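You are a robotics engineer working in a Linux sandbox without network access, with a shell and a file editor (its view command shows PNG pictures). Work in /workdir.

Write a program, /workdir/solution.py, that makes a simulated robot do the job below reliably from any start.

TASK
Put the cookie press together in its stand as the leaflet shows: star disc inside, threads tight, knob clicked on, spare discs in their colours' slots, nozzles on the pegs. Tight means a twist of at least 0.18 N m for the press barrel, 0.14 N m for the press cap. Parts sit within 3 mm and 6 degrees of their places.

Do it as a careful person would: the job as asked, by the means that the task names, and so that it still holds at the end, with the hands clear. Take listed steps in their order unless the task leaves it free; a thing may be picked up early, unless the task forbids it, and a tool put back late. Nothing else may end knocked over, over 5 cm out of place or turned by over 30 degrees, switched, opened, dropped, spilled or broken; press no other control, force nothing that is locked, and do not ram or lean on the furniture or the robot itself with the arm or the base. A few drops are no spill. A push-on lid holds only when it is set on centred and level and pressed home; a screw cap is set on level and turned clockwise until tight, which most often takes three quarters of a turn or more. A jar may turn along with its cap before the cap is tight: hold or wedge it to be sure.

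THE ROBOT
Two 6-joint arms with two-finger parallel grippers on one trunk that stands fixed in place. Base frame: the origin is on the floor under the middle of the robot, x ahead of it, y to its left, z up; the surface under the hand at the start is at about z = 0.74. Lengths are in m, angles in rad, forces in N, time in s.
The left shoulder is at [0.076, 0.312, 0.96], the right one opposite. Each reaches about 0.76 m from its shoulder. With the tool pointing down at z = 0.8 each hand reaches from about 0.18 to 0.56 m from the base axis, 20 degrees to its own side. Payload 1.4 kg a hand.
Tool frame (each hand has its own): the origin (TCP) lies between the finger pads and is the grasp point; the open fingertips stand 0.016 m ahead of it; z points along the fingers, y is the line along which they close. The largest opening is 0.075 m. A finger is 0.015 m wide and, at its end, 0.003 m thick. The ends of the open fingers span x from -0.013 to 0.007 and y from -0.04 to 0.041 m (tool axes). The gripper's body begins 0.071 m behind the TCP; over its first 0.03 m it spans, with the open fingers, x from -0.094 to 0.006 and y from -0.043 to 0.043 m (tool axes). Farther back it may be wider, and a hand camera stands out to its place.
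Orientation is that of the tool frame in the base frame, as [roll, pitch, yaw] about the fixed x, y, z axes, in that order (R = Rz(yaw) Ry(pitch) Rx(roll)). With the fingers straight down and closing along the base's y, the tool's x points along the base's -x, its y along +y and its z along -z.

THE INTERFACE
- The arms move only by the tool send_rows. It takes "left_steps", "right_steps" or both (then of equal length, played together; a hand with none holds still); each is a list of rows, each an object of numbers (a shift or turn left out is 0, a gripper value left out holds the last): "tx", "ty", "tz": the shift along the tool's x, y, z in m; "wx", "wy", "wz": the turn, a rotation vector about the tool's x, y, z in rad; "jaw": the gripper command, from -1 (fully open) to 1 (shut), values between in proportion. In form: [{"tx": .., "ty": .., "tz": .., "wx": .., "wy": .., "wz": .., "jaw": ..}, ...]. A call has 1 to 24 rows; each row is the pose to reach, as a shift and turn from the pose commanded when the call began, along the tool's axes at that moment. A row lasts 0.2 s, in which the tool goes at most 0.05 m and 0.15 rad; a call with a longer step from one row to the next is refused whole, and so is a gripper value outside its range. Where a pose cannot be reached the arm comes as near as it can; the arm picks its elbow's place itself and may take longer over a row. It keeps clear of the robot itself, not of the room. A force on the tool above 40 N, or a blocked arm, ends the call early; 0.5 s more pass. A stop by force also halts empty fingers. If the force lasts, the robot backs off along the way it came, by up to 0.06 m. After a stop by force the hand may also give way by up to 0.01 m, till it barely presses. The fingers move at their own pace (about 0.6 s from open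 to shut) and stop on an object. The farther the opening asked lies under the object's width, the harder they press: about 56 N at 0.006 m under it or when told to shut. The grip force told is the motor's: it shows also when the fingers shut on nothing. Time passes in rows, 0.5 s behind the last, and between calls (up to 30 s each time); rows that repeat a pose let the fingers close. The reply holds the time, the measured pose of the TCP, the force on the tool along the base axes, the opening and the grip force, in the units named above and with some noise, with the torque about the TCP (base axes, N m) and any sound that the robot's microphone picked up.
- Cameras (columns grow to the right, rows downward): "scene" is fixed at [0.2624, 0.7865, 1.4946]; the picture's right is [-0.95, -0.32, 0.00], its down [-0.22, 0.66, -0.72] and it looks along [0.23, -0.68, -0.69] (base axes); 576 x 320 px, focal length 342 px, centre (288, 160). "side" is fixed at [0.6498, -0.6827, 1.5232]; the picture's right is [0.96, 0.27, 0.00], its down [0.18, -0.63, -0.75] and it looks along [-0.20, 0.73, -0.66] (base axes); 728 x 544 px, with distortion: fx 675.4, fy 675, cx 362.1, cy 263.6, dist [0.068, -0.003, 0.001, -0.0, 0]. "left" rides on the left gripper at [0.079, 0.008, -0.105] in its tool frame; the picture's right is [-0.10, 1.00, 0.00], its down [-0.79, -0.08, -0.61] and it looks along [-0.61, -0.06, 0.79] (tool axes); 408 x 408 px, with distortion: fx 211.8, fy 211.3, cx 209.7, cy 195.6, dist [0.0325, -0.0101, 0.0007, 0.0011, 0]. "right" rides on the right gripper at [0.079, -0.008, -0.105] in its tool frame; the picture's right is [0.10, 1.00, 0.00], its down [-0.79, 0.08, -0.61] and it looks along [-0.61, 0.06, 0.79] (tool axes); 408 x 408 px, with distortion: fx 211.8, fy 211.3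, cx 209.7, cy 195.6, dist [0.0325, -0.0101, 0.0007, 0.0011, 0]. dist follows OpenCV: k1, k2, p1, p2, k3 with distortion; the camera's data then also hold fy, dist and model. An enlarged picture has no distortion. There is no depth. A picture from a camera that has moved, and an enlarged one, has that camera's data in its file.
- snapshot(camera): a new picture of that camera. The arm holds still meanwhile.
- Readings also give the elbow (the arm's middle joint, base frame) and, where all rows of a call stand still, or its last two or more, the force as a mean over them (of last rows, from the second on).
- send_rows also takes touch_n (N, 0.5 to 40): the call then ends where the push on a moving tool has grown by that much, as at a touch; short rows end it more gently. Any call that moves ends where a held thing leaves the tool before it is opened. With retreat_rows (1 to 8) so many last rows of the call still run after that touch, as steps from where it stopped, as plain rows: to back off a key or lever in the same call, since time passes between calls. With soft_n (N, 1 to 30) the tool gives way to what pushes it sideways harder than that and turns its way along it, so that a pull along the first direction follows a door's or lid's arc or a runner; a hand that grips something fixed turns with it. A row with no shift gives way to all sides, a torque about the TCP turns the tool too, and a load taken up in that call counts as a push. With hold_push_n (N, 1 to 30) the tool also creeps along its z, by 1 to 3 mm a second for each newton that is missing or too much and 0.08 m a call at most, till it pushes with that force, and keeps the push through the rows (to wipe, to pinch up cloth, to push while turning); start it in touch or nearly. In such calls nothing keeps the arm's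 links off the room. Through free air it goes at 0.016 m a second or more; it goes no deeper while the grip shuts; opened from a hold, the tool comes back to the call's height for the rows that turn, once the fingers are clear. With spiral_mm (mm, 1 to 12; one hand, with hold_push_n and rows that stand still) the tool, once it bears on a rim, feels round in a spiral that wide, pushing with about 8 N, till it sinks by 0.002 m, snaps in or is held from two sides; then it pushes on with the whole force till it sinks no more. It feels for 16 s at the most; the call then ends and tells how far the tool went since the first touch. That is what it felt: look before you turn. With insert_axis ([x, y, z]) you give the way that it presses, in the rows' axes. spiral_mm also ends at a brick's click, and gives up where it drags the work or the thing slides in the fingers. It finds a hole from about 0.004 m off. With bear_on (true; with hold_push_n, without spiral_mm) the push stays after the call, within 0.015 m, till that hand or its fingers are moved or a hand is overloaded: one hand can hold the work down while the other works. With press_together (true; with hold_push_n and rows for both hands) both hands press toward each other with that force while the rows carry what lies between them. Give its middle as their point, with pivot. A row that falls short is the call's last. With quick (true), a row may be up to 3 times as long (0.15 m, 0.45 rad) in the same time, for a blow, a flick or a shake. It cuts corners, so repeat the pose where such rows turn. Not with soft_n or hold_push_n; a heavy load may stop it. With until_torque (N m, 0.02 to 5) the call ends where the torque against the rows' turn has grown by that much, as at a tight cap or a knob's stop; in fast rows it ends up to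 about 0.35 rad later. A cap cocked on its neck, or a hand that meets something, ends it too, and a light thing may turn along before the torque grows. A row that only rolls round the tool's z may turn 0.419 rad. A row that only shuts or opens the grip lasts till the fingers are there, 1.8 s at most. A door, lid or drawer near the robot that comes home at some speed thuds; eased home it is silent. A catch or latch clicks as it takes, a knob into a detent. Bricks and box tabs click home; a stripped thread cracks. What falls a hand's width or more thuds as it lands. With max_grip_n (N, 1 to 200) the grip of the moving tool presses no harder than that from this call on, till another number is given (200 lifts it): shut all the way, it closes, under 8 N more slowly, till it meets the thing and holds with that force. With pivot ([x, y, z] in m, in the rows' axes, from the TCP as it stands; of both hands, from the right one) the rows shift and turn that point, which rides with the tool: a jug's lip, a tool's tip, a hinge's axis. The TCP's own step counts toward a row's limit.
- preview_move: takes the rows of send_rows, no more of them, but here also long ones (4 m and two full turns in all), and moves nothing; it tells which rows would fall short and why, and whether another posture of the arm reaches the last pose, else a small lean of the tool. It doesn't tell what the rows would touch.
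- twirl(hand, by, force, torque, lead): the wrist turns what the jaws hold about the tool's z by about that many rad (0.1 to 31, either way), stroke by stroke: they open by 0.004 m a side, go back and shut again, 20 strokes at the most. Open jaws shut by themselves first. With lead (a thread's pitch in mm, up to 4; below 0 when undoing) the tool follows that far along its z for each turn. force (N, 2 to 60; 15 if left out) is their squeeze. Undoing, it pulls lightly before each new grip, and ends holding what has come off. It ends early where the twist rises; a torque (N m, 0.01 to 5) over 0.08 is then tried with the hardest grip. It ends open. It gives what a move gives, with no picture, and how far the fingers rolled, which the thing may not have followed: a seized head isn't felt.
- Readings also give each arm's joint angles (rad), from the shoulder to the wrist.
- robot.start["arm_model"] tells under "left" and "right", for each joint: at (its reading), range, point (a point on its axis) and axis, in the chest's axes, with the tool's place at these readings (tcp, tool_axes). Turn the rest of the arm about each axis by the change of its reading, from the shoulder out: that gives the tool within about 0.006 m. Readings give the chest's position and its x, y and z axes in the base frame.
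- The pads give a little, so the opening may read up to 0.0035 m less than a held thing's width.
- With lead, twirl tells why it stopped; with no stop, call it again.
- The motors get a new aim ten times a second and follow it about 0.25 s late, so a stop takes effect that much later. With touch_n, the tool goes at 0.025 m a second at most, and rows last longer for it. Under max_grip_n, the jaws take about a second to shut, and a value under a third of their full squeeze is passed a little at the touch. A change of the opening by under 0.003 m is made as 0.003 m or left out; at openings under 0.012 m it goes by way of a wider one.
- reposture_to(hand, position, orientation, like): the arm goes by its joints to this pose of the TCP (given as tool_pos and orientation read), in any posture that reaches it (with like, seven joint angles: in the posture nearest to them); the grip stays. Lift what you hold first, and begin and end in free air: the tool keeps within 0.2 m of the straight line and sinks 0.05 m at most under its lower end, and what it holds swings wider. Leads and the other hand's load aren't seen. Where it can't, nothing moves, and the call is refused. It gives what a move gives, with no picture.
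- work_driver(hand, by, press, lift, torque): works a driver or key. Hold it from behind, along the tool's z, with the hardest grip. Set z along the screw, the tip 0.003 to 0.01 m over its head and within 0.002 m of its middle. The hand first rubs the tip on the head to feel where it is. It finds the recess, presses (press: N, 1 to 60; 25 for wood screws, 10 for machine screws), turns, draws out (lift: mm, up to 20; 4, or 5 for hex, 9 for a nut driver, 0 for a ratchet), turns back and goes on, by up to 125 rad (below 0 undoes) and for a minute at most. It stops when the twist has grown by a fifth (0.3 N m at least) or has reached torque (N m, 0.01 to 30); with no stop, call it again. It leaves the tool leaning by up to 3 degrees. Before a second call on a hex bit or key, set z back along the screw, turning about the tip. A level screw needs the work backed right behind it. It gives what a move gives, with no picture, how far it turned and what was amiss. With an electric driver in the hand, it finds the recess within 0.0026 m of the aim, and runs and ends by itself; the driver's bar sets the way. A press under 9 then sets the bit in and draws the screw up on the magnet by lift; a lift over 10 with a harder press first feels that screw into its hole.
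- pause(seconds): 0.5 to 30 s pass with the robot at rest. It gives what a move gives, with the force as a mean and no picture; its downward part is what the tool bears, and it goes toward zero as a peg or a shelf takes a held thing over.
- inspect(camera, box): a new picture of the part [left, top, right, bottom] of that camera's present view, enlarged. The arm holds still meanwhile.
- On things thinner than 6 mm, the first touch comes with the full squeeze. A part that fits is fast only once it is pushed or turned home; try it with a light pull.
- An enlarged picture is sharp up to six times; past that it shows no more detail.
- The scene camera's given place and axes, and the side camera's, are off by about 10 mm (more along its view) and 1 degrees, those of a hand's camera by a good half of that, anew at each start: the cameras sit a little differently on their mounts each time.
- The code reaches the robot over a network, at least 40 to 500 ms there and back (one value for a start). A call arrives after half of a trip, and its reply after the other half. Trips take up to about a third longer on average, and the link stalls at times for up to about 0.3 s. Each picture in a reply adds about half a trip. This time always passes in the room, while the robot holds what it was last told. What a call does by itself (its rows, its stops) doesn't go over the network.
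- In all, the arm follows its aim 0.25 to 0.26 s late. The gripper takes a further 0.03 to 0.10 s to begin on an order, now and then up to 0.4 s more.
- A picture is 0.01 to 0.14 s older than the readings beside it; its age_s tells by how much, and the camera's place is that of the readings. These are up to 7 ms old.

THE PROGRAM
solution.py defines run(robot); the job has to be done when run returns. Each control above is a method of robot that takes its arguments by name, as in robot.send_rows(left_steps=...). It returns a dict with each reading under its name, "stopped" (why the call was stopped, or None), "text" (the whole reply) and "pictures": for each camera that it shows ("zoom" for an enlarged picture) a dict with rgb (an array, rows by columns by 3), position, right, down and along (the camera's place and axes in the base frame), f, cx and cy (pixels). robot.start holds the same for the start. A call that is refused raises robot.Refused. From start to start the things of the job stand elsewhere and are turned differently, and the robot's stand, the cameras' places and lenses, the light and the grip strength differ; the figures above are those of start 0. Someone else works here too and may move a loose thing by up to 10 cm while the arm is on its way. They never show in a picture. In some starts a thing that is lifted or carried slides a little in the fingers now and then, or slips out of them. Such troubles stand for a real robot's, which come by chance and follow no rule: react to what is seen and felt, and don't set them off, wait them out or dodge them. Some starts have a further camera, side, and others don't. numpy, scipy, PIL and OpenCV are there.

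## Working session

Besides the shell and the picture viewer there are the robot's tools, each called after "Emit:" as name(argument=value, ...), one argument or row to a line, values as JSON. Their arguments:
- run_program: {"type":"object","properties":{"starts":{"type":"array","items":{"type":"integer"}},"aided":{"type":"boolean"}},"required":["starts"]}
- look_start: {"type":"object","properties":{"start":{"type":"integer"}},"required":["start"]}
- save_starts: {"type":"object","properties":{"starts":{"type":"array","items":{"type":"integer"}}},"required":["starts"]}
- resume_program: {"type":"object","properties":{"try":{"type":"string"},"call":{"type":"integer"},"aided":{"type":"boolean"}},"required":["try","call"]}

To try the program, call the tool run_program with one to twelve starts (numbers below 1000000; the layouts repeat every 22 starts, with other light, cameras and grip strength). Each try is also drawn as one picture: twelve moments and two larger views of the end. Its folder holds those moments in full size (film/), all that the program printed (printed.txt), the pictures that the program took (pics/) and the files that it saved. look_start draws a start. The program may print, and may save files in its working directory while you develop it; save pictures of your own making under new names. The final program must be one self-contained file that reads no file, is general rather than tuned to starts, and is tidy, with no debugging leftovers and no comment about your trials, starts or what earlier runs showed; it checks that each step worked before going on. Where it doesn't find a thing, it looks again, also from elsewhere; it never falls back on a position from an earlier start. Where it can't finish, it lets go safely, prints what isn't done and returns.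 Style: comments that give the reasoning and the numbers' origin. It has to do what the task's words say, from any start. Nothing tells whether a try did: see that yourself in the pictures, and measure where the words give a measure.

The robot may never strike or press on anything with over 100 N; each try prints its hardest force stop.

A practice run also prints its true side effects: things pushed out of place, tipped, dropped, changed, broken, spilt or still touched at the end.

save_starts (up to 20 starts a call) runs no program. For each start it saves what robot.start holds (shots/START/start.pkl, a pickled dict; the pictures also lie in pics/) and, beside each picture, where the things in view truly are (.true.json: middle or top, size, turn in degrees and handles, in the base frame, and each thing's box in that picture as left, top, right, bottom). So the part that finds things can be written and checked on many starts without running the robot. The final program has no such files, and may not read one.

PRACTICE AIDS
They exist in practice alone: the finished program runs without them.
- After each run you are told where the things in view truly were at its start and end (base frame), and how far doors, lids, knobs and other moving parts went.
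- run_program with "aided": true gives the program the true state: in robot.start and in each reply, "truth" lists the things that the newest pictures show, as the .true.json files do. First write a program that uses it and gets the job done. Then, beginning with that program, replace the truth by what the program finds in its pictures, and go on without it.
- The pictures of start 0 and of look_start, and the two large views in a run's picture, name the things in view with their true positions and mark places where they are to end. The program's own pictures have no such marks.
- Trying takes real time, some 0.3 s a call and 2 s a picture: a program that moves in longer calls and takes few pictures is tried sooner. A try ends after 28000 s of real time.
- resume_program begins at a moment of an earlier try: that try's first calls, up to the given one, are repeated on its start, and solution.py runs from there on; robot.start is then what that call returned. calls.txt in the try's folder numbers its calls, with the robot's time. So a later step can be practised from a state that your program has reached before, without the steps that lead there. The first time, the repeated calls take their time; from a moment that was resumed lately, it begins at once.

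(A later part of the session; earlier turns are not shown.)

```bash
cd /workdir && cat src/50_survey.py src/60_planner.py
```

```text
# --------------------------------------------------------------------------
# Finding things: shapes are slid over the table in panoramas from both hands.
# --------------------------------------------------------------------------

REACH = ((0.18, 0.78), (-0.68, 0.68))  # the part of the table that is searched
# Where the lookouts see little: at the robot's foot, behind the tall things and at the sides.
NOOKS = [(0.24, 0), (0.6, 0.25), (0.6, -0.25), (0.28, 0.45), (0.28, -0.45)]
COARSE, FINE = 9 * MM, 4 * MM  # pitch of the search for the furniture and for the parts
# Log of red over green, of blue over green, and of the brightness over the table's.
HUES = {"red": (0.9, -0.29, -1.3), "green": (-0.45, -0.75, -0.7), "blue": (-0.26, 0.14, -0.8),
        "yellow": (0.18, -0.9, 0.1), "wood": (0.17, -0.33, -0.2), "grey": (0.01, -0.1, 0), "black": (0, -0.06, -0.9)}
SURE, LIKELY = 0.66, 0.48  # credit of a find; a shape on the wrong thing gets about 0.3


def grid(xs, ys):
    return np.array([(x, y, 0.0) for x in xs for y in ys])


def hues_at(view, points):
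    red, green, blue = view.sample(view.project(points)[None])[0].T
    offsets = np.c_[red - green, blue - green, green - np.median(view.tones[::9, ::9, 1])][:, None] - [*HUES.values()]
    return np.array([*HUES])[np.linalg.norm(offsets * (1, 1, 0.35), axis=2).argmin(1)]  # shade counts little


def scan(views, name, shape, tilts, sides, others=()):
    """The likeliest places of a shape, the best first. Parts may also lie on the boards and the stand."""
    kind = KINDS.get(name)
    pitch = FINE if kind else COARSE
    # From one heading to the next, the shape's ends move by about two pitches.
    rests = [rz(turn - np.pi / sides) @ (resting(shape, tilt) if kind else np.eye(4)) for tilt in tilts
             for turn in np.arange(0, 2 * np.pi / (1 if tilt % 180 else sides), 2.4 * pitch / shape.radius)]
    slides = grid(*[pitch * np.arange(-7, 8)] * 2)
    slabs = [Thing(o.name, Shape(o.shape.solids[:1]), o.pose) for o in others if kind and o.name in ("stand", *BOARDS)]
    found = []
    for cell in grid(*(np.arange(low + 7 * pitch, high + 7 * pitch, 15 * pitch) for low, high in REACH)):
        places = cell + slides + TABLE * UP
        for slab in slabs:
            places[slab.distance(places + 3 * MM * UP, 0.01) < 0, 2] = slab.top
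        free = np.all([other.distance(places + 5 * MM * UP, 0.01) > 0 for other in others], axis=0)
        shown = [free & view.shows(places + 0.015 * UP, others) for view in views]
        if kind and not any(np.isin(hues_at(view, places + 0.015 * UP)[seen], kind.colours).sum() > 3
                            for view, seen in zip(views, shown)):
            continue
        for rest in rests:
            hits, looks = np.zeros(len(places)), 0.5  # a place that one view alone shows counts less
            for view, seen in zip(views, shown):
                trace = Trace(view, Thing(name, shape, shift(*places[seen].mean(0)) @ rest)) if seen.any() else None
                if trace and trace.count > 10:
                    some = slice(None, None, trace.count // 45 + 1)
                    pixels = view.project(trace.points[some] + (places[seen] - places[seen].mean(0))[:, None])
                    hits[seen] += view.nearness(pixels, trace.sectors[some], 1.2 * pitch * trace.scale).mean(1)
                    looks = looks + seen
            best = np.argmax(hits / looks)
            found.append(((hits / looks)[best], Thing(name, shape, shift(*places[best]) @ rest)))
    return [thing for _, thing in sorted(found, key=lambda entry: -entry[0])]


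def distinct(things, count):
    """The first few things that are not just the same guess again."""
    kept = []
    for thing in things:
        if all(np.abs(thing.corners - other.corners).max() > 15 * MM for other in kept):
            kept.append(thing)
        if len(kept) == count:
            break
    return kept


def arrow_sense(view, barrel, others):
    """How much better the barrel's print fits with its arrow along z than against it, -1 to 1."""
    barrel = match([view], barrel, spread(1.5, 1.5, 1, 1), others).thing
    angle, z = np.meshgrid(np.arange(-120, 121, 2), np.arange(10, 75.1, 0.5))
    normals = rz(angle.ravel() * DEG + np.arctan2(*carry(inverse(barrel.pose), view.eye)[1::-1]))[:, :3, 0]
    points = carry(barrel.pose, (24 * normals + z.reshape(-1, 1) * UP) * MM)
    shown = (dot(rotate(barrel.pose, normals), unit(view.eye - points)) > 0.25) & view.shows(points, others)
    unrolled = view.sample(view.project(points).reshape(*z.shape, 2))[..., 1]
    ink = cv2.morphologyEx(unrolled, cv2.MORPH_BLACKHAT, np.ones((25, 1))).clip(0, 0.4) * shown.reshape(z.shape)
    # The print: nine lines of a scale, long and short in turn, under a triangle.
    line = (z - 22.7) / 4.2
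    scale = (np.abs(line - line.round().clip(0, 8)) < 0.13) & (np.abs(angle) < 29 - 14 * (line.round() % 2))
    triangle = (z > 61) & (np.abs(angle) < 1.8 * (70.5 - z))
    stamp = cv2.GaussianBlur(np.float32(0.7 * scale + triangle), (0, 0), 1)[4:-4, 44:-44]
    along, against = (cv2.matchTemplate(ink, way, cv2.TM_CCOEFF_NORMED).max() for way in (stamp, stamp[::-1].copy()))
    note("arrow", along, against)
    return along - against if max(along, against) > 0.55 else 0.0


class Survey:
    LEVEL = spread(7, 0.3, 0.1, 3)  # freedom of a thing that can only slide on the table

    def __init__(self, bench):
        self.bench, self.views, self.nooks = bench, [], itertools.cycle(NOOKS)

    def credit(self, thing, others):
        """How well the panoramas bear a thing out; each may be off by a millimetre."""
        if any(other.shape is thing.shape and np.linalg.norm(other.middle - thing.middle) < 0.012 for other in others):
            return 0.0
        matches = [match([view], thing, spread(1, 1, 1, 1), others) for view in self.views]
        credit = sum(found.score * found.count for found in matches) / (sum(found.count for found in matches) + 5)
        credit *= min(sum(Trace(view, thing, others).share for view in self.views) / 1.1, 1)  # a glimpse proves little
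        if thing.name not in KINDS:
            return credit
        colours, skin = KINDS[thing.name].colours, carry(thing.pose, thing.shape.skin)
        hues = np.concatenate([hues_at(view, 0.85 * skin + 0.15 * thing.middle)[view.shows(skin, [thing, *others])]
                               for view in self.views])
        # A wrong colour rules a part out, and a colour that no other part has speaks for it.
        return min(2 * np.isin(hues, colours).sum() / (len(hues) + 1), 1) * (credit + 0.15 * (len(colours) == 1))

    def best_of(self, guesses, freedom, best=(0.0, None), lead=0.0):
        """The credit of the guess that fits best and that guess fitted, if it leads the best so far."""
        for guess in guesses:
            others = self.bench.around(guess.name)
            thing = match(self.views, guess, freedom, others).thing
            sunk = guess.bottom - thing.bottom  # into what it should lie on
            credit = self.credit(thing, others) - 0.03 * max(sunk / MM - 4, 0)
            if credit > best[0] + lead:
                best, lead = (credit, thing), 0.0
        return best

    def find(self, name, shape, hints, rests, sides, freedom):
        """Try where a thing was or should be, then search for it. Returns the best guess and its credit."""
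        last = [self.bench.things.pop(name).pose] if name in self.bench.things else []
        best = expected = self.best_of([Thing(name, shape, pose) for pose in (*last, *hints)], freedom)
        for tilts in rests:
            if best[0] < SURE:
                guesses = distinct(scan(self.views, name, shape, tilts, sides, self.bench.around()), 8)
                best = self.best_of(guesses, freedom, best)
        if name in KINDS and best[1]:
            # Some parts look much alike either way up.
            ways = [best[1], upended(best[1])][:1 + (name in ("ring", "cap", "knob"))]
            best = self.best_of(ways[1:], freedom, best)
            if expected[0] < SURE:
                best = self.best_of([guess for way in ways for guess in tipped(way)], freedom, best, 0.02)
        if best[0] > LIKELY:
            self.bench.things[name] = best[1]
        note("found", name, best[0], best[1] and (best[1].middle * 1000), best[1] and best[1].axis * 10)
        return best

    def register(self, view):
        """Mend a panorama's pose by the stand, if that shows in it."""
        stand = self.bench.things["stand"]
        freedom = about(view.eye - stand.middle) * spread(0.7, 0.7, 0.2, 0.2)
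        found = match([view], stand, freedom, self.bench.around("stand"))
        if found.score > LIKELY:
            view.pose = stand.pose @ inverse(found.thing.pose) @ view.pose
        return view

    def look_round(self):
        """Take new panoramas, and find in them what the hands have to keep clear of."""
        bench, self.views = self.bench, []
        bench.park_both()
        bench.explored = False
        self.views = [bench.panorama(arm, q) for arm in bench.arms for q in (INNER_LOOKOUT, OUTER_LOOKOUT)]
        if self.find("stand", STAND, [], [(0,)], 1, self.LEVEL)[0] < LIKELY:
            raise Setback("the stand is not to be seen")
        self.views = [self.register(view) for view in self.views]
        self.find("leaflet", LEAFLET, [], [(0,)], 4, self.LEVEL)  # it faces the robot, to be read
        for name in BOARDS:
            self.find(name, PLAIN_BOARD, [], [(0,)], 4, self.LEVEL)
        # The slotted board is the one, and lies the way, in which its holders show.
        holders = [Thing(name, HOLDERS, bench.things[name].pose @ rz(turn * DEG))
                   for name in BOARDS if name in bench.things for turn in (0, 90, 180, 270)]
        for thing in sorted(holders, key=lambda thing: self.credit(thing, []))[-1:]:
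            bench.things[thing.name] = Thing(thing.name, SLOTTED_BOARD, thing.pose)

    def look_closer(self, thing):
        """Add a panorama of a thing, from near by and from a new side."""
        earlier = unit(np.array([view.eye for view in self.views]) - thing.middle)
        arm = self.bench.face(thing, lambda sights: -2 * (sights @ earlier.T).max(1))
        self.views.append(self.register(self.bench.panorama(arm)))
        self.bench.park(arm)

    def find_part(self, name, seat):
        kind = KINDS[name]
        hints = [seat, *(board.pose @ rack for board in self.bench.around() for rack in RACKS
                         if board.shape is SLOTTED_BOARD and kind.shape is DISC)]
        for enough in (0.58, 0.52, LIKELY, 0):
            credit, guess = self.find(name, kind.shape, hints, kind.rests, kind.sides, spread(3, 2, 5, 6))
            if credit >= enough:
                break
            self.look_closer(guess if credit > 0.4 else Thing(name, kind.shape, shift(*next(self.nooks), TABLE + 0.02)))
            hints += [guess.pose] if guess else []

    def find_towel(self):
        """The towel has no fixed shape; it is what lies between the blue stripes."""
        self.bench.things.pop("towel", None)
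        points = grid(*(np.arange(low - 0.05, high + 0.05, 6 * MM) for low, high in REACH)) + (TABLE + 0.02) * UP
        stripes = []
        for view in self.views:
            blue = points[view.frames(points) & (hues_at(view, points) == "blue")]
            stripes.append(blue[view.shows(view.drop(view.project(blue), TABLE + 1 * MM), self.bench.around())])
        stripes = np.vstack(stripes)[:, :2]
        apart = np.linalg.norm(stripes[:, None] - stripes, axis=2)
        stripes = stripes[((apart < 0.012).sum(1) > 5) & ((apart < 0.15).sum(1) > len(stripes) / 4)]  # no strays
        if len(stripes) > 50:
            self.bench.things["towel"] = Thing("towel", Shape([prism(stripes / MM, 0, 50)]), shift(z=TABLE))


# --------------------------------------------------------------------------
# Planning. Most places can be reached only with a leaning hand, and a part
# may lie the wrong way round. So the way of a part is searched for among all
# its grips, with stops on the table and passes from hand to hand.
# Costs are in units of one such change of grip.
# --------------------------------------------------------------------------

LIFT = 30 * MM  # a part is lifted so far straight up, at least, before it is carried off
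NOTCH = 8 * DEG  # a thread is turned in such steps, so that its stop is felt in time


def stances(arm, tools, opening, obstacles, rise=LIFT):
    """Postures for some tool poses, and their costs for want of reach and room."""
    there, before, above = (arm.model.solve(poses) for poses in (tools, tools @ STANDOFF, shift(z=rise) @ tools))
    slack = np.min([arm.model.slack(q) for q in (there, before, above)], axis=0)
    room, fit = np.ones(len(tools)), slack > 0.03
    for q in (there, before):
        if fit.any():
            room[fit] = np.minimum(room[fit], arm.clearance(q[fit], opening, obstacles))
            fit &= room > -2 * MM
    costs = ((0.25 - slack) / 0.2).clip(0) ** 2 + ((4 * MM - room) / (3.5 * MM)).clip(0) ** 2
    # Among equals, take the one with the most to spare. An upright hand sees and presses best.
    costs += 0.1 * (1 - slack.clip(0, 1)) + 0.1 * np.abs(tools[:, 2, 1]) + 0.4 * (1 + tools[:, 2, 2])
    return there, np.where(fit, costs, np.inf)


@dataclass(eq=False)
class Hold:
    arm: Arm
    grip: Grip


class Planner:
    def __init__(self, bench):
        self.bench = bench

    def stance(self, hold, thing, rise=LIFT):
        """The best posture in which to hold a thing where it is, and its cost."""
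        tools = thing.pose @ KINDS[thing.name].turns @ hold.grip.tool
        obstacles, opening = [*self.bench.around(thing.name), thing, SURROUNDINGS], hold.grip.opening
        if hold.grip.bears:  # a finger that comes down on anything else misses the part
            tools, opening = shift(z=HOVER) @ tools, opening + 6 * MM
        postures, costs = stances(hold.arm, tools, opening, obstacles, rise)
        return postures[costs.argmin()], costs.min()

    def holds(self, name):
        return [Hold(arm, grip) for arm in self.bench.arms for grip in KINDS[name].grips]

    def best_hold(self, thing, stops):
        """A hold to take a part in, if possible one that also suits one of some stops."""
        costs = {hold: hold.grip.cost + self.stance(hold, thing)[1] for hold in self.holds(thing.name)}
        return min((hold for hold in costs if np.isfinite(costs[hold])),
                   key=lambda hold: costs[hold] + min([6, *(self.stance(hold, stop)[1] for stop in stops)]))

    def way_out(self, thing):
        """The straight drag that takes a part nearest to open ground in easy reach, by a map of centimetres."""
        ticks = np.arange(-30, 31)
        ways = 0.01 * grid(ticks, ticks)
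        places, lengths = np.r_[thing.middle[:2], thing.bottom + 5 * MM] + ways, np.linalg.norm(ways, axis=1)
        pieces = [Thing(other.name, Shape([solid]), other.pose)
                  for other in (*self.bench.around(thing.name), SURROUNDINGS) for solid in other.shape.solids]
        room = np.min([piece.distance(places, 0.1) for piece in pieces if piece.top > thing.bottom + 7 * MM], axis=0)
        room -= np.ptp(thing.corners[:, :2], axis=0).mean() / 2
        reach = np.min([np.hypot(*(places - arm.model.foot[:3, 3]).T[:2]) for arm in self.bench.arms], axis=0)
        free = room > np.minimum(room[lengths == 0] + 0.3 * lengths - MM, 3 * MM)
        free &= reach < np.maximum(reach[lengths == 0] + 0.01, 0.7)  # the fingertips get no farther
        reached = (room > 0.035) & (np.abs(reach - 0.38) < 0.1) & (lengths > 0.035)
        costs = -50 * room.clip(None, 0.05)
        for _ in range(80):  # count the steps from there, round what is in between
            costs += ~reached
            reached = free & (cv2.dilate(np.uint8(reached).reshape(len(ticks), -1), None).ravel() > 0)
        lines = (np.array([polygon(length, 24) for length in range(1, 11)]).round() + 30).astype(int) @ (len(ticks), 1)
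        ends = lines[free[lines].cumprod(0) > 0]
        if not len(ends):
            raise Setback(f"the {thing.name} is hemmed in")
        return ways[ends[(costs + 5 * lengths)[ends].argmin()]]

    def touch(self, thing, way):
        """An arm and its tool's pose to drag a part with shut fingertips, and as much of the way as it can go."""
        tips = [(*thing.middle[:2], thing.top + HOVER)]
        if thing.shape not in (DISC, RING, CAP):  # the others would roll from under the tips, and are hooked
            tips = np.r_[thing.middle[:2], thing.bottom + HOVER] - np.outer(np.arange(0.015, 0.08, 0.01), unit(way))
        turns, leans = rz(np.arange(0, 360, 15) * DEG), ry(np.pi - np.arange(0, 70, 7.5) * DEG)
        tools = (turns[:, None, None] @ leans[:, None] @ turns[::2] @ shift(*-TIPS)).reshape(-1, 4, 4)
        tools = np.vstack([shift(*tip) @ tools for tip in tips])
        obstacles, arms = [*self.bench.around(thing.name), SURROUNDINGS], self.bench.arms
        for part in (way, way / 2, way / 4):
            costs = np.array([sum(stances(arm, shift(*part * k) @ tools, 0, obstacles + [thing] * (k == 0))[1]
                                  for k in (0, 0.5, 1)) for arm in arms])
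            costs += 30 * np.linalg.norm(carry(tools, TIPS) - thing.middle, axis=1)
            side, best = np.unravel_index(costs.argmin(), costs.shape)
            note("touch", side, part / MM, costs.min(), angle_between(tools[best, :3, 2], -UP) / DEG, (carry(tools[best], TIPS) - thing.middle) / MM)
            if np.isfinite(costs.min()):
                return arms[side], tools[best], part
        raise Setback(f"no hand can get at the {thing.name}")

    def sweep(self, thing, grips):
        """An arm and its tool's poses, half a notch apart, for a long and easy clockwise stroke."""
        count, options = round(2 * np.pi / NOTCH), []
        for arm, grip in itertools.product(self.bench.arms, grips):
            tools = thing.pose @ rz(-np.arange(3 * count) * NOTCH / 2) @ grip.tool
            postures, costs = stances(arm, tools[:2 * count:2], OPEN, [*self.bench.around(), SURROUNDINGS])
            for notches in (6, 10, 14):
                spans = (np.arange(count)[:, None] + np.arange(notches + 1)) % count
                moves = np.nan_to_num(np.abs(np.diff(postures[spans], axis=1)))
                # The less the big joints move, the less their friction jerks the part.
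                totals = costs[spans].max(1) + 7 / notches + 2.5 * moves[..., :3].sum(2).mean(1) + 9 * (moves.max((1, 2)) > 0.5)
                first = totals.argmin()
                options.append((totals[first], arm, tools[2 * first:2 * (first + notches) + 1]))
        cost, arm, tools = min(options, key=lambda option: option[0])
        note("sweep", cost, arm.side, len(tools), angle_between(tools[0, :3, 2], -UP) / DEG)
        if np.isinf(cost):
            raise Setback(f"no hand can turn the {thing.name}")
        return arm, tools

    @cached_property
    def offers(self):
        """For each arm, easy postures with the hand in the free air between the arms."""
        random, count = self.bench.random, 30000
        tools = shift(*random.uniform((0.3, -0.15, TABLE + 0.14), (0.5, 0.15, TABLE + 0.3), (count, 3)).T)
        tools[:, :3, :3] = Rotation.random(count, random).as_matrix()
        postures = {arm: arm.model.solve(tools) for arm in self.bench.arms}
        return {arm: q[arm.model.slack(q) > 0.2] for arm, q in postures.items()}

    def meeting(self, name, giver, taker):
        """Postures of both arms for passing a part, or None."""
        part = Thing(name, KINDS[name].shape, shift(z=2))
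        hand = [part, *(link for width in (giver.grip.width, giver.grip.opening)
                        for link in hand_at(part.pose @ giver.grip.tool, width))]
        grips = KINDS[name].turns @ taker.grip.tool
        room, apart = (np.min([room_about(link.shape, part.pose @ grips @ link.pose, things)
                               for link in hand_at(np.eye(4), width)], axis=0)
                       for width, things in ((taker.grip.opening, hand), (taker.grip.width, hand[1:])))
        reserve = 1.5 * MM * (giver.grip in KINDS[name].grips)  # for a grip that is yet to be taken
        grips = grips[(room > 1.5 * MM + reserve) & (apart > max(2 * MM + 2 * reserve, apart.max() - 2 * MM))][:6]
        if not len(grips):
            return None
        offers = self.offers[giver.arm]
        tools = giver.arm.model.tool(offers)[:, None] @ inverse(giver.grip.tool) @ grips
        postures = np.stack([taker.arm.model.solve(tools @ back) for back in (np.eye(4), STANDOFF)], axis=2)
        slack = np.minimum(taker.arm.model.slack(postures).min(2), giver.arm.model.slack(offers)[:, None])
        things = [*self.bench.around(name), SURROUNDINGS]
        for i, j in zip(*np.unravel_index(np.argsort(-slack, axis=None)[:12], slack.shape)):
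            links = giver.arm.body(offers[i])[3:]
            if (slack[i, j] > 0.15 and giver.arm.clearance(offers[i:i + 1], OPEN, things) > TRANSIT_MARGIN
                    and taker.arm.clearance(postures[i, j], OPEN, things + links).min() > TRANSIT_MARGIN):
                return offers[i], postures[i, j, 0]
        return None

    def stops(self, name, tilts):
        """The part set down on the barest spots before each arm and between them."""
        kind, stops = KINDS[name], []
        for side in (0.22, 0, -0.22):
            spots = np.array([(x, side + y, TABLE) for x in np.arange(0.27, 0.45, 0.015)
                              for y in np.arange(-0.09, 0.1, 0.015)])
            room = np.min([thing.distance(spots + 5 * MM * UP, 0.1) for thing in self.bench.around(name)], axis=0)
            best = np.argmax(room - 0.2 * np.hypot(spots[:, 0] - 0.4 + 0.05 * (side == 0), spots[:, 1] - side))
            for tilt in tilts if room[best] > kind.shape.radius else ():
                stops += [Thing(name, kind.shape, shift(*spots[best]) @ rz(turn * DEG) @ resting(kind.shape, tilt))
                          for turn in range(0, 360, 45 if tilt % 180 else 360)]
        return stops

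    def plan(self, start, seat, rise, whim):
        """The holds and stops that bring a part from a place, or out of a hold, to its seat.

        With some whim the grips cost a random extra, so that a way that failed is not just repeated.
        """
        kind = KINDS[seat.name]
        nodes = [start, seat, *self.holds(seat.name), *self.stops(seat.name, kind.steady)]
        held = [i for i, node in enumerate(nodes) if isinstance(node, Hold)]
        tools = np.array([kind.turns @ nodes[i].grip.tool for i in held])
        left = np.array([nodes[i].arm is self.bench.arms[0] for i in held])
        rises = [rise if node is seat else LIFT for node in nodes]

        # First guess the costs, without the obstacles. Hands meet best from opposite sides.
        costs = np.full((len(nodes), len(nodes)), np.inf)
        facing = np.einsum("ik,jnk->ijn", tools[:, 0, :3, 2], tools[:, :, :3, 2]).min(2)
        costs[np.ix_(held, held)] = np.where((left[:, None] != left) & (facing < 0.2), 1.7 + 0.4 * facing, np.inf)
        for i in set(range(len(nodes))) - set(held):
            for arm, own in zip(self.bench.arms, (left, ~left)):
                guesses = stances(arm, (nodes[i].pose @ tools[own]).reshape(-1, 4, 4), PLAY, [], rises[i])[1]
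                costs[i, np.compress(own, held)] = guesses.reshape(own.sum(), -1).min(1)
        costs = np.minimum(costs, costs.T)
        # A part that is laid on its side may roll, so standing it up is better.
        fees = np.array([node.grip.cost if isinstance(node, Hold) else 1.4 - 0.4 * node.axis[2] for node in nodes])
        fees[1] = 0
        fees[held] += whim * (1 + np.sin(0.6 * np.array(held) + self.bench.random.uniform(0, 7)))

        def true_cost(i, j):
            if i in held and j in held:
                return fees[j] + costs[i, j] if self.meeting(seat.name, nodes[i], nodes[j]) else np.inf
            hold, place = (i, j) if i in held else (j, i)
            return fees[j] + self.stance(nodes[hold], nodes[place], rises[place])[1]

        path, cost = cheapest_path(costs + fees, true_cost, 500)
        return [nodes[i] for i in path[1:]], cost
```

```bash
cd /workdir && cat src/65_eyes.py src/70_hands.py
```

```text
# --------------------------------------------------------------------------
# Close looks, to guide the hands.
# --------------------------------------------------------------------------

class Eyes:
    def __init__(self, bench):
        self.bench = bench

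    def spot(self, arms, thing, freedom, margin=8 * MM, points=None, rivals=()):
        """Look at a thing from where the arms are. Returns it at its fitted pose, or a rival that fits better."""
        points, others = thing.corners if points is None else points, self.bench.beside(thing.name)
        views = [arm.look(points, margin, others=self.bench.other(arm).body()) for arm in arms]
        found = match(views, thing, freedom, others)
        note("spot", thing.name, len(arms), found.score, found.count, step_between(thing.pose, found.thing.pose) / spread(1, 1, 1, 1), thing=found.thing, views=len(arms))
        for rival in rivals:
            other = match(views, rival, freedom, others)
            note("rival", other.score, other.count)
            found = other if other.score > found.score + 0.05 and other.count > found.count / 2 else found
        if found.score < 0.55:  # it may have slid, rolled or been moved farther than was thought
            views = [arm.look(points, margin + 20 * MM, others=self.bench.other(arm).body()) for arm in arms]
            steps = self.bench.random.normal(0, 2.5, (20, 6)) @ (np.diag(freedom) if freedom.ndim == 1 else freedom.T)
            best = max((match(views, displaced(thing, step), freedom, others) for step in steps),
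                       key=lambda other: other.score * min(other.count / (found.count + 1), 1))
            found = best if best.score > max(0.55, found.score + 0.12) else found
            note("wider", thing.name, best.score, best.count, step_between(thing.pose, best.thing.pose) / spread(1, 1, 1, 1), thing=best.thing, views=len(arms))
        if found.score < 0.4:
            raise Setback(f"the {thing.name} is not where it should be")
        return found.thing

    def check_load(self, arm, arms=None):
        """See how the part sits in the fingers; it can slide and pivot between the pads."""
        load = arm.load
        wobble = 4 if load.shape is DISC and arm.width > 0.02 else 1.5  # a disc held by its rim
        freedom = np.kron(np.eye(2), arm.tool[:3, :3]) * np.r_[3 * MM, 1 * MM, 3 * MM, np.radians([wobble, 6, wobble])]
        load = self.spot(arms or [arm], load, about(carry(arm.tool, PADS) - load.middle) @ freedom)
        arm.held = load.at(inverse(arm.tool) @ load.pose)

    def register(self, arm, point):
        """Trim an arm's model so that it sees the stand, near a point, right where it is."""
        stand = self.bench.things["stand"]
        point = np.r_[point[:2], stand.middle[2]]
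        arm.model.trim(np.eye(4))
        if Trace(arm.field(), stand, [*self.bench.beside("stand"), *arm.body()[:2], arm.palm_front()]).count > 60:
            seen = self.spot([arm], stand, about(point - stand.middle) * spread(2.5, 2, 0.4, 0.6), 0.08, point[None])
            arm.model.trim(stand.pose @ inverse(seen.pose))

    def watching(self, thing):
        """The arms whose cameras have a thing in near view."""
        return [arm for arm in self.bench.arms
                if np.linalg.norm(arm.field().eye - thing.middle) < 0.37 and arm.field().frames(thing.middle, 15)]

    def watch(self, helper, thing, postures=()):
        """Bring a camera to look at a thing, crosswise to the other arm's and clear of its postures."""
        other = self.bench.other(helper)
        sight = unit(other.field().eye - thing.middle)
        choice, _ = self.bench.vantages(helper, thing, 0.34, lambda sights: np.abs(np.cross(sights, sight)[:, 2]),
                                        [link for q in postures for link in other.body(q)])
        if len(choice):
            self.bench.go_to_any(helper, choice, 0.0)

    def arrow_from(self, barrel, side):
        """Look for the barrel's arrow from one side. Returns its sense along the barrel's z, or 0."""
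        arm = self.bench.face(barrel, lambda sights: 3 * sights @ side)
        view = arm.look(barrel.corners, 10 * MM, others=self.bench.other(arm).body())
        self.bench.park(arm)
        others = self.bench.around("barrel")
        return arrow_sense(view, match([view], barrel, spread(4, 3, 2, 3), others).thing, others)

    def examine(self, name):
        """Measure a part on the stand with both cameras."""
        thing = self.bench.things[name]
        for arm in self.bench.arms:
            if arm not in self.watching(thing):
                self.watch(arm, thing)
        for arm in self.watching(thing):
            self.register(arm, thing.middle)
        rivals = tipped(thing) if name == "star disc" else ()  # it can catch on the ring's mouth
        freedom = about(thing.pose[:3, 3] - thing.middle) * spread(1.5, 3, 3, 3)  # it leans about its foot
        self.bench.things[name] = self.spot(self.watching(thing), thing, freedom, rivals=rivals)
        return self.bench.things[name]


# --------------------------------------------------------------------------
# Handling: taking, passing, lowering, pressing and screwing.
# --------------------------------------------------------------------------

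LIGHT, FIRM = 4, 34  # N to seat a loose part, and at most for a push fit (they take up to 25)


def hold_of(arm):
    return Hold(arm, Grip(inverse(arm.held.pose), arm.width))


class Hands:
    def __init__(self, bench, planner, eyes):
        self.bench, self.planner, self.eyes = bench, planner, eyes

    def close_on(self, hold, thing, tool):
        """Come up to a part, see where it is, and shut the fingers on it."""
        arm, grip, kind = hold.arm, hold.grip, KINDS[thing.name]
        self.bench.go(arm, arm.model.solve(tool @ STANDOFF), grip.opening)
        for short, stride, doubt in ((25 * MM, 8 * MM, spread(5, 2.5, 2, 5)), (0, 4 * MM, spread(1.5, 1.5, 1, 1))):
            seen = displaced(thing, kind.offset(thing, self.eyes.spot([arm], thing, doubt, 12 * MM)))
            thing, tool = seen, seen.pose @ inverse(thing.pose) @ tool
            if np.linalg.norm(step_between(arm.tool, tool)[3:]) > 2.5 * DEG:
                arm.follow(np.array([arm.q, arm.model.solve(tool @ STANDOFF)]), 0.015)
            if arm.creep(tool @ shift(z=-short), PADS, tool[:3, 2], stride) > 4 * MM:
                raise Setback(f"the fingers met something at the {thing.name}")
        if grip.bears:
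            tool = shift(z=-HOVER) @ tool
            arm.creep(shift(z=-10 * MM) @ tool, TIPS, -UP)
            arm.send([arm.aim + arm.strain(arm.q, LIGHT, TIPS)])
        arm.grip(kind.squeeze)
        note("gripped", arm.width, grip.width, arm.reading("gripper_force"))
        if not max(grip.width - 4.5 * MM, EMPTY) < arm.width < grip.width + 2.5 * MM:
            arm.release(grip.opening)
            raise Setback(f"the fingers missed the {thing.name}")
        arm.held = thing.at(inverse(tool) @ thing.pose)

    def seize(self, hold, thing):
        self.bench.park(self.bench.other(hold.arm))
        hold.arm.model.trim(np.eye(4))
        self.close_on(hold, thing, hold.arm.model.tool(self.planner.stance(hold, thing)[0]))
        del self.bench.things[thing.name]

    def take(self, hold, thing):
        self.seize(hold, thing)
        hold.arm.glide(LIFT * UP, PADS)
        self.eyes.check_load(hold.arm)

    def let_go(self, arm):
        """Open the fingers a little and draw them back."""
        arm.relax()
        if arm.held and not self.bench.other(arm).held:
            self.bench.things[arm.held.name] = arm.load
        arm.release(min(arm.width + PLAY, OPEN))
        arm.withdraw()

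    def pass_over(self, giver, taker):
        self.bench.park(taker.arm)
        postures = self.planner.meeting(giver.arm.held.name, giver, taker)
        self.bench.go(giver.arm, postures[0])
        grip = inverse(giver.arm.model.tool(postures[0]) @ giver.arm.held.pose) @ taker.arm.model.tool(postures[1])
        self.eyes.check_load(giver.arm)
        self.close_on(taker, giver.arm.load, giver.arm.load.pose @ grip)
        self.let_go(giver.arm)
        self.bench.park(giver.arm)
        self.eyes.check_load(taker.arm)

    def set_down(self, arm, target):
        self.bench.park(self.bench.other(arm))
        tool = arm.model.tool(self.planner.stance(hold_of(arm), target)[0])
        self.bench.go(arm, arm.model.solve(shift(z=0.02) @ tool))
        arm.creep(shift(z=-6 * MM) @ tool, PADS, -UP)
        self.let_go(arm)

    def put_aside(self, arm):
        """Set the held part down on a bare spot, in a steady way if the grip allows it."""
        for tilt in (*KINDS[arm.held.name].steady, *range(0, 181, 30)):
            stops = self.planner.stops(arm.held.name, [tilt])
            costs = [self.planner.stance(hold_of(arm), stop)[1] for stop in stops]
            if np.isfinite(costs).any():
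                return self.set_down(arm, stops[np.argmin(costs)])
        raise Setback(f"no place to put the {arm.held.name} down")

    def empty(self, ring):
        """Take the ring and tip it out, low over a bare spot."""
        stops = [stop.at(shift(z=height) @ stop.pose) for height in (0.02, 0.05, 0.09)
                 for stop in self.planner.stops(ring.name, [115])]
        hold = self.planner.best_hold(ring, stops)
        self.take(hold, ring)
        options = [self.planner.stance(hold, stop) for stop in stops]
        note("empty", show(hold), np.array([cost for _, cost in options]))
        self.bench.go_to_any(hold.arm, [posture for posture, cost in options if np.isfinite(cost)], None)

    def rake(self, thing):
        """Drag a part under the fingertips, toward the robot and into the open."""
        arm, tool, way = self.planner.touch(thing, self.planner.way_out(thing))
        note("rake", thing.name, way / MM)
        self.bench.park(self.bench.other(arm))
        arm.model.trim(np.eye(4))
        self.bench.go(arm, arm.model.solve(shift(z=LIFT) @ tool), 0.0)
        arm.creep(tool, TIPS, -UP, 8 * MM)
        arm.creep(shift(z=-LIFT) @ tool, TIPS, -UP)
        arm.glide(way, TIPS, 4 * MM)
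        arm.glide((LIFT + HOVER) * UP, TIPS)

    def show_barrel(self, arm):
        """Show the other camera both sides of the barrel that the fingers leave free, for its arrow."""
        helper, offers = self.bench.other(arm), self.planner.offers[arm][:600]
        self.bench.park(helper)
        offers = offers[arm.clearance(offers, OPEN, self.bench.obstacles(arm), arm.held) > TRANSIT_MARGIN]
        for sign in (1, -1):
            side = sign * unit(np.cross(arm.held.axis, (0, 1, 0)))
            sides = arm.model.tool(offers)[:, :3, :3] @ side
            self.bench.go(arm, offers[np.argmax(sides @ (0, helper.model.foot[1, 3], 0.3))])
            sense = self.eyes.arrow_from(arm.load, rotate(arm.tool, side))
            if sense:
                arm.held = arm.held if sense > 0 else upended(arm.held)
                return
        raise Setback("the barrel's arrow is not to be seen")

    def line_up(self, arm, goal, seat, guides):
        """Hold the part just over where it goes in. Returns the tool's goal and the part's leading point."""
        self.bench.park(self.bench.other(arm))
        posture, _ = self.planner.stance(hold_of(arm), goal, seat.rise)
        entry = seat.entry * MM
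        self.bench.go(arm, arm.model.solve(shift(z=entry + 0.018) @ arm.model.tool(posture)))
        self.eyes.watch(self.bench.other(arm), arm.load, [arm.q, posture])
        lowest = np.r_[goal.middle[:2], goal.bottom]
        watchers = self.eyes.watching(arm.load)
        near = (1 if seat.push else 0.7) * MM  # a part that is dropped in cannot feel its way
        for attempt in range(4 if seat.push else 7):
            for watcher in watchers if attempt == 0 else [arm]:
                self.eyes.register(watcher, goal.middle)
            if attempt == 0:  # the parts that it meets have some play
                sways = [self.eyes.spot(watchers, guide, spread(1, 1, 1, 2)).pose @ inverse(guide.pose) for guide in guides]
                aside = (np.mean([carry(sway, lowest + entry * UP) for sway in sways or [np.eye(4)]], 0) - lowest) * (1, 1, 0)
            self.eyes.check_load(arm, watchers)
            step = KINDS[goal.name].offset(arm.load, goal.at(shift(*aside) @ goal.pose))
            tool = displaced(arm.load, step).pose @ inverse(arm.held.pose)
            point = carry(inverse(tool), lowest + aside)
            note("askew", step / spread(1, 1, 1, 1), aside / MM, tr(goal.name))
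            righted = arm.model.solve(shift(z=entry + 0.012) @ tool)
            if np.linalg.norm(step[3:]) > (1.3 + 0.5 * attempt) * DEG and arm.model.slack(righted) > -0.05:
                self.bench.go(arm, righted)
            elif attempt and np.linalg.norm(arm.miss(tool, point)[:2]) < near:
                break
            arm.creep(shift(z=entry + 3 * MM) @ tool, point, -UP, 8 * MM, 0.8 * near)
        return tool, point

    def press(self, arm, tool, point, most, snaps):
        """Push the part straight down from where it is, the harder the more it sticks.

        Returns whether it got home: with a snap, or to a standstill at its goal.
        """
        steer, left = -arm.miss(tool, point)[:2], -arm.miss(tool, point)[2]
        push, stuck, aside, home = 0, 0, np.zeros(2), False
        while push <= most and left > -6 * MM and not home:
            path = arm.model.solve(shift(*steer, -arm.miss(tool, point)[2] - np.array([0, 3 * MM])) @ tool)
            arm.send(arm.paced(np.array([arm.aim, leading(path)[0] + arm.strain(path[1], push, point)]), 0.01))
            before, left, aside = left, FLEX * push - arm.miss(tool, point)[2], arm.miss(tool, PADS)[:2]
            note("  push", push, left / MM, -arm.miss(tool, PADS) / MM, steer / MM, step_between(tool, arm.tool)[3:] / DEG, arm.reading("wrist_force"))
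            steer += 0.6 * (aside - aside.clip(-1.5 * MM, 1.5 * MM))  # a long part buckles aside, and then jams
            stuck = stuck + 1 if before - left < 1 * MM else 0
            push += 2 if stuck else -1 if before - left > 6 * MM and push else 0
            rests = left < 2.5 * MM and stuck > 1 and np.linalg.norm(aside) < 4 * MM
            home = "snap" in arm.sounds if snaps else rests or left < -4 * MM
        arm.send(arm.paced(np.array([arm.aim, arm.model.solve(shift(*-aside.clip(-1.5 * MM, 1.5 * MM), left) @ tool)]), 0.01))
        return home

    def lower(self, arm, tool, point, seat):
        """Lower the part into its seat; where it catches on a rim, feel round for the way in."""
        arm.sounds = ""
        for radius in (0, 2 * MM, 3.5 * MM):
            if radius:
                angles, swell = np.arange(25) * np.pi / 4, np.sin(np.linspace(0, np.pi, 25)).clip(0) ** 0.5
                sway = shift(radius * swell * np.cos(angles), radius * swell * np.sin(angles), -arm.miss(tool, point)[2])
                path = arm.model.solve(sway @ tool)
                arm.send(leading(path) + arm.strain(path[0], 3, point))
            arm.creep(shift(z=min(seat.guided * MM, -arm.miss(tool, point)[2])) @ tool, point, -UP)
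            if self.press(arm, tool, point, seat.push, seat.snaps):
                return True
        return False

    def centre(self, arm, goal):
        """A disc rolls along its slot till it finds a rest. Shift it, turned as it rests, to the middle."""
        opening, watchers = arm.width + PLAY, self.eyes.watching(goal)
        arm.relax()
        arm.release(opening)
        for near in np.linspace(1.3 * MM, 2.2 * MM, 7):
            disc = self.bench.things[goal.name] = self.eyes.spot(watchers, goal, spread(2.5, 2, 2, 2))
            note("rolled", (disc.middle - goal.middle) / MM)
            if np.linalg.norm((disc.middle - goal.middle)[:2]) < near:
                break
            arm.grip(KINDS[goal.name].squeeze)
            arm.glide(4 * MM * UP, PADS)
            disc = self.eyes.spot(watchers, disc.at(shift(z=3 * MM) @ disc.pose), spread(2.5, 2, 2, 2))
            arm.creep(shift(*goal.middle + MM * UP - disc.middle) @ arm.tool, PADS, -UP, across=0.8 * MM)
            arm.release(opening)
        arm.withdraw()

    def stroke(self, arm, path, limit=np.inf):
        """Turn notch by notch till the twist passes a limit. Returns the twists read."""
        twists = []
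        while len(twists) < len(path) // 2 and max(twists, default=0) <= limit:
            notch = path[2 * len(twists):][:3]
            arm.send(leading(notch) + arm.strain(notch[0], 2 * np.isfinite(limit), PADS))  # 2 N make the thread take
            twists.append(arm.reading("torque")[2])
            note("  twist", twists[-1], arm.miss(arm.model.tool(notch[2]), PADS) / MM, arm.reading("wrist_force"))
        return twists

    def screw(self, thing, grips, twist):
        """Turn a part clockwise, stroke by stroke, till it resists with a twist."""
        arm, tools = self.planner.sweep(thing, grips)
        self.bench.park(self.bench.other(arm))
        self.bench.go(arm, arm.model.solve(tools[0] @ STANDOFF), OPEN)
        limit, resisted = None, False
        for _ in range(int(1000 * DEG / (len(tools) // 2 * NOTCH)) + 4):  # both threads take two turns
            seen = self.eyes.spot([arm], thing, spread(2, 2, 1.5, 0.1))
            path = arm.model.solve(shift(*seen.middle - thing.middle) @ tools)
            arm.creep(arm.model.tool(path[0]), PADS, tools[0, :3, 2], 8 * MM)
            if limit is None:
                # A stroke with open fingers shows what the joints' friction adds to the
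                # reading. The reading is good to 0.05 N m; go twice that beyond.
                twists = self.stroke(arm, path)
                limit = np.median(twists) + twist + 0.1
                note("free", np.array(twists) * 10)
            else:
                arm.grip(30)
                twists = self.stroke(arm, path, limit)
                note("stroke", np.array(twists) * 10, limit, arm.width, fresh(arm, thing.name, "ring"))
                # A jerk may fake the stop; the true one is met again after a new grip.
                if resisted and twists[-1] > limit:
                    return self.let_go(arm)
                resisted = twists[-1] > limit
                if resisted:
                    arm.relax()
                arm.release(OPEN)
            arm.follow(np.vstack([arm.q, path[:2 * len(twists):4][::-1]]), 0.04)
        raise Setback(f"the {thing.name} does not get tight")
```

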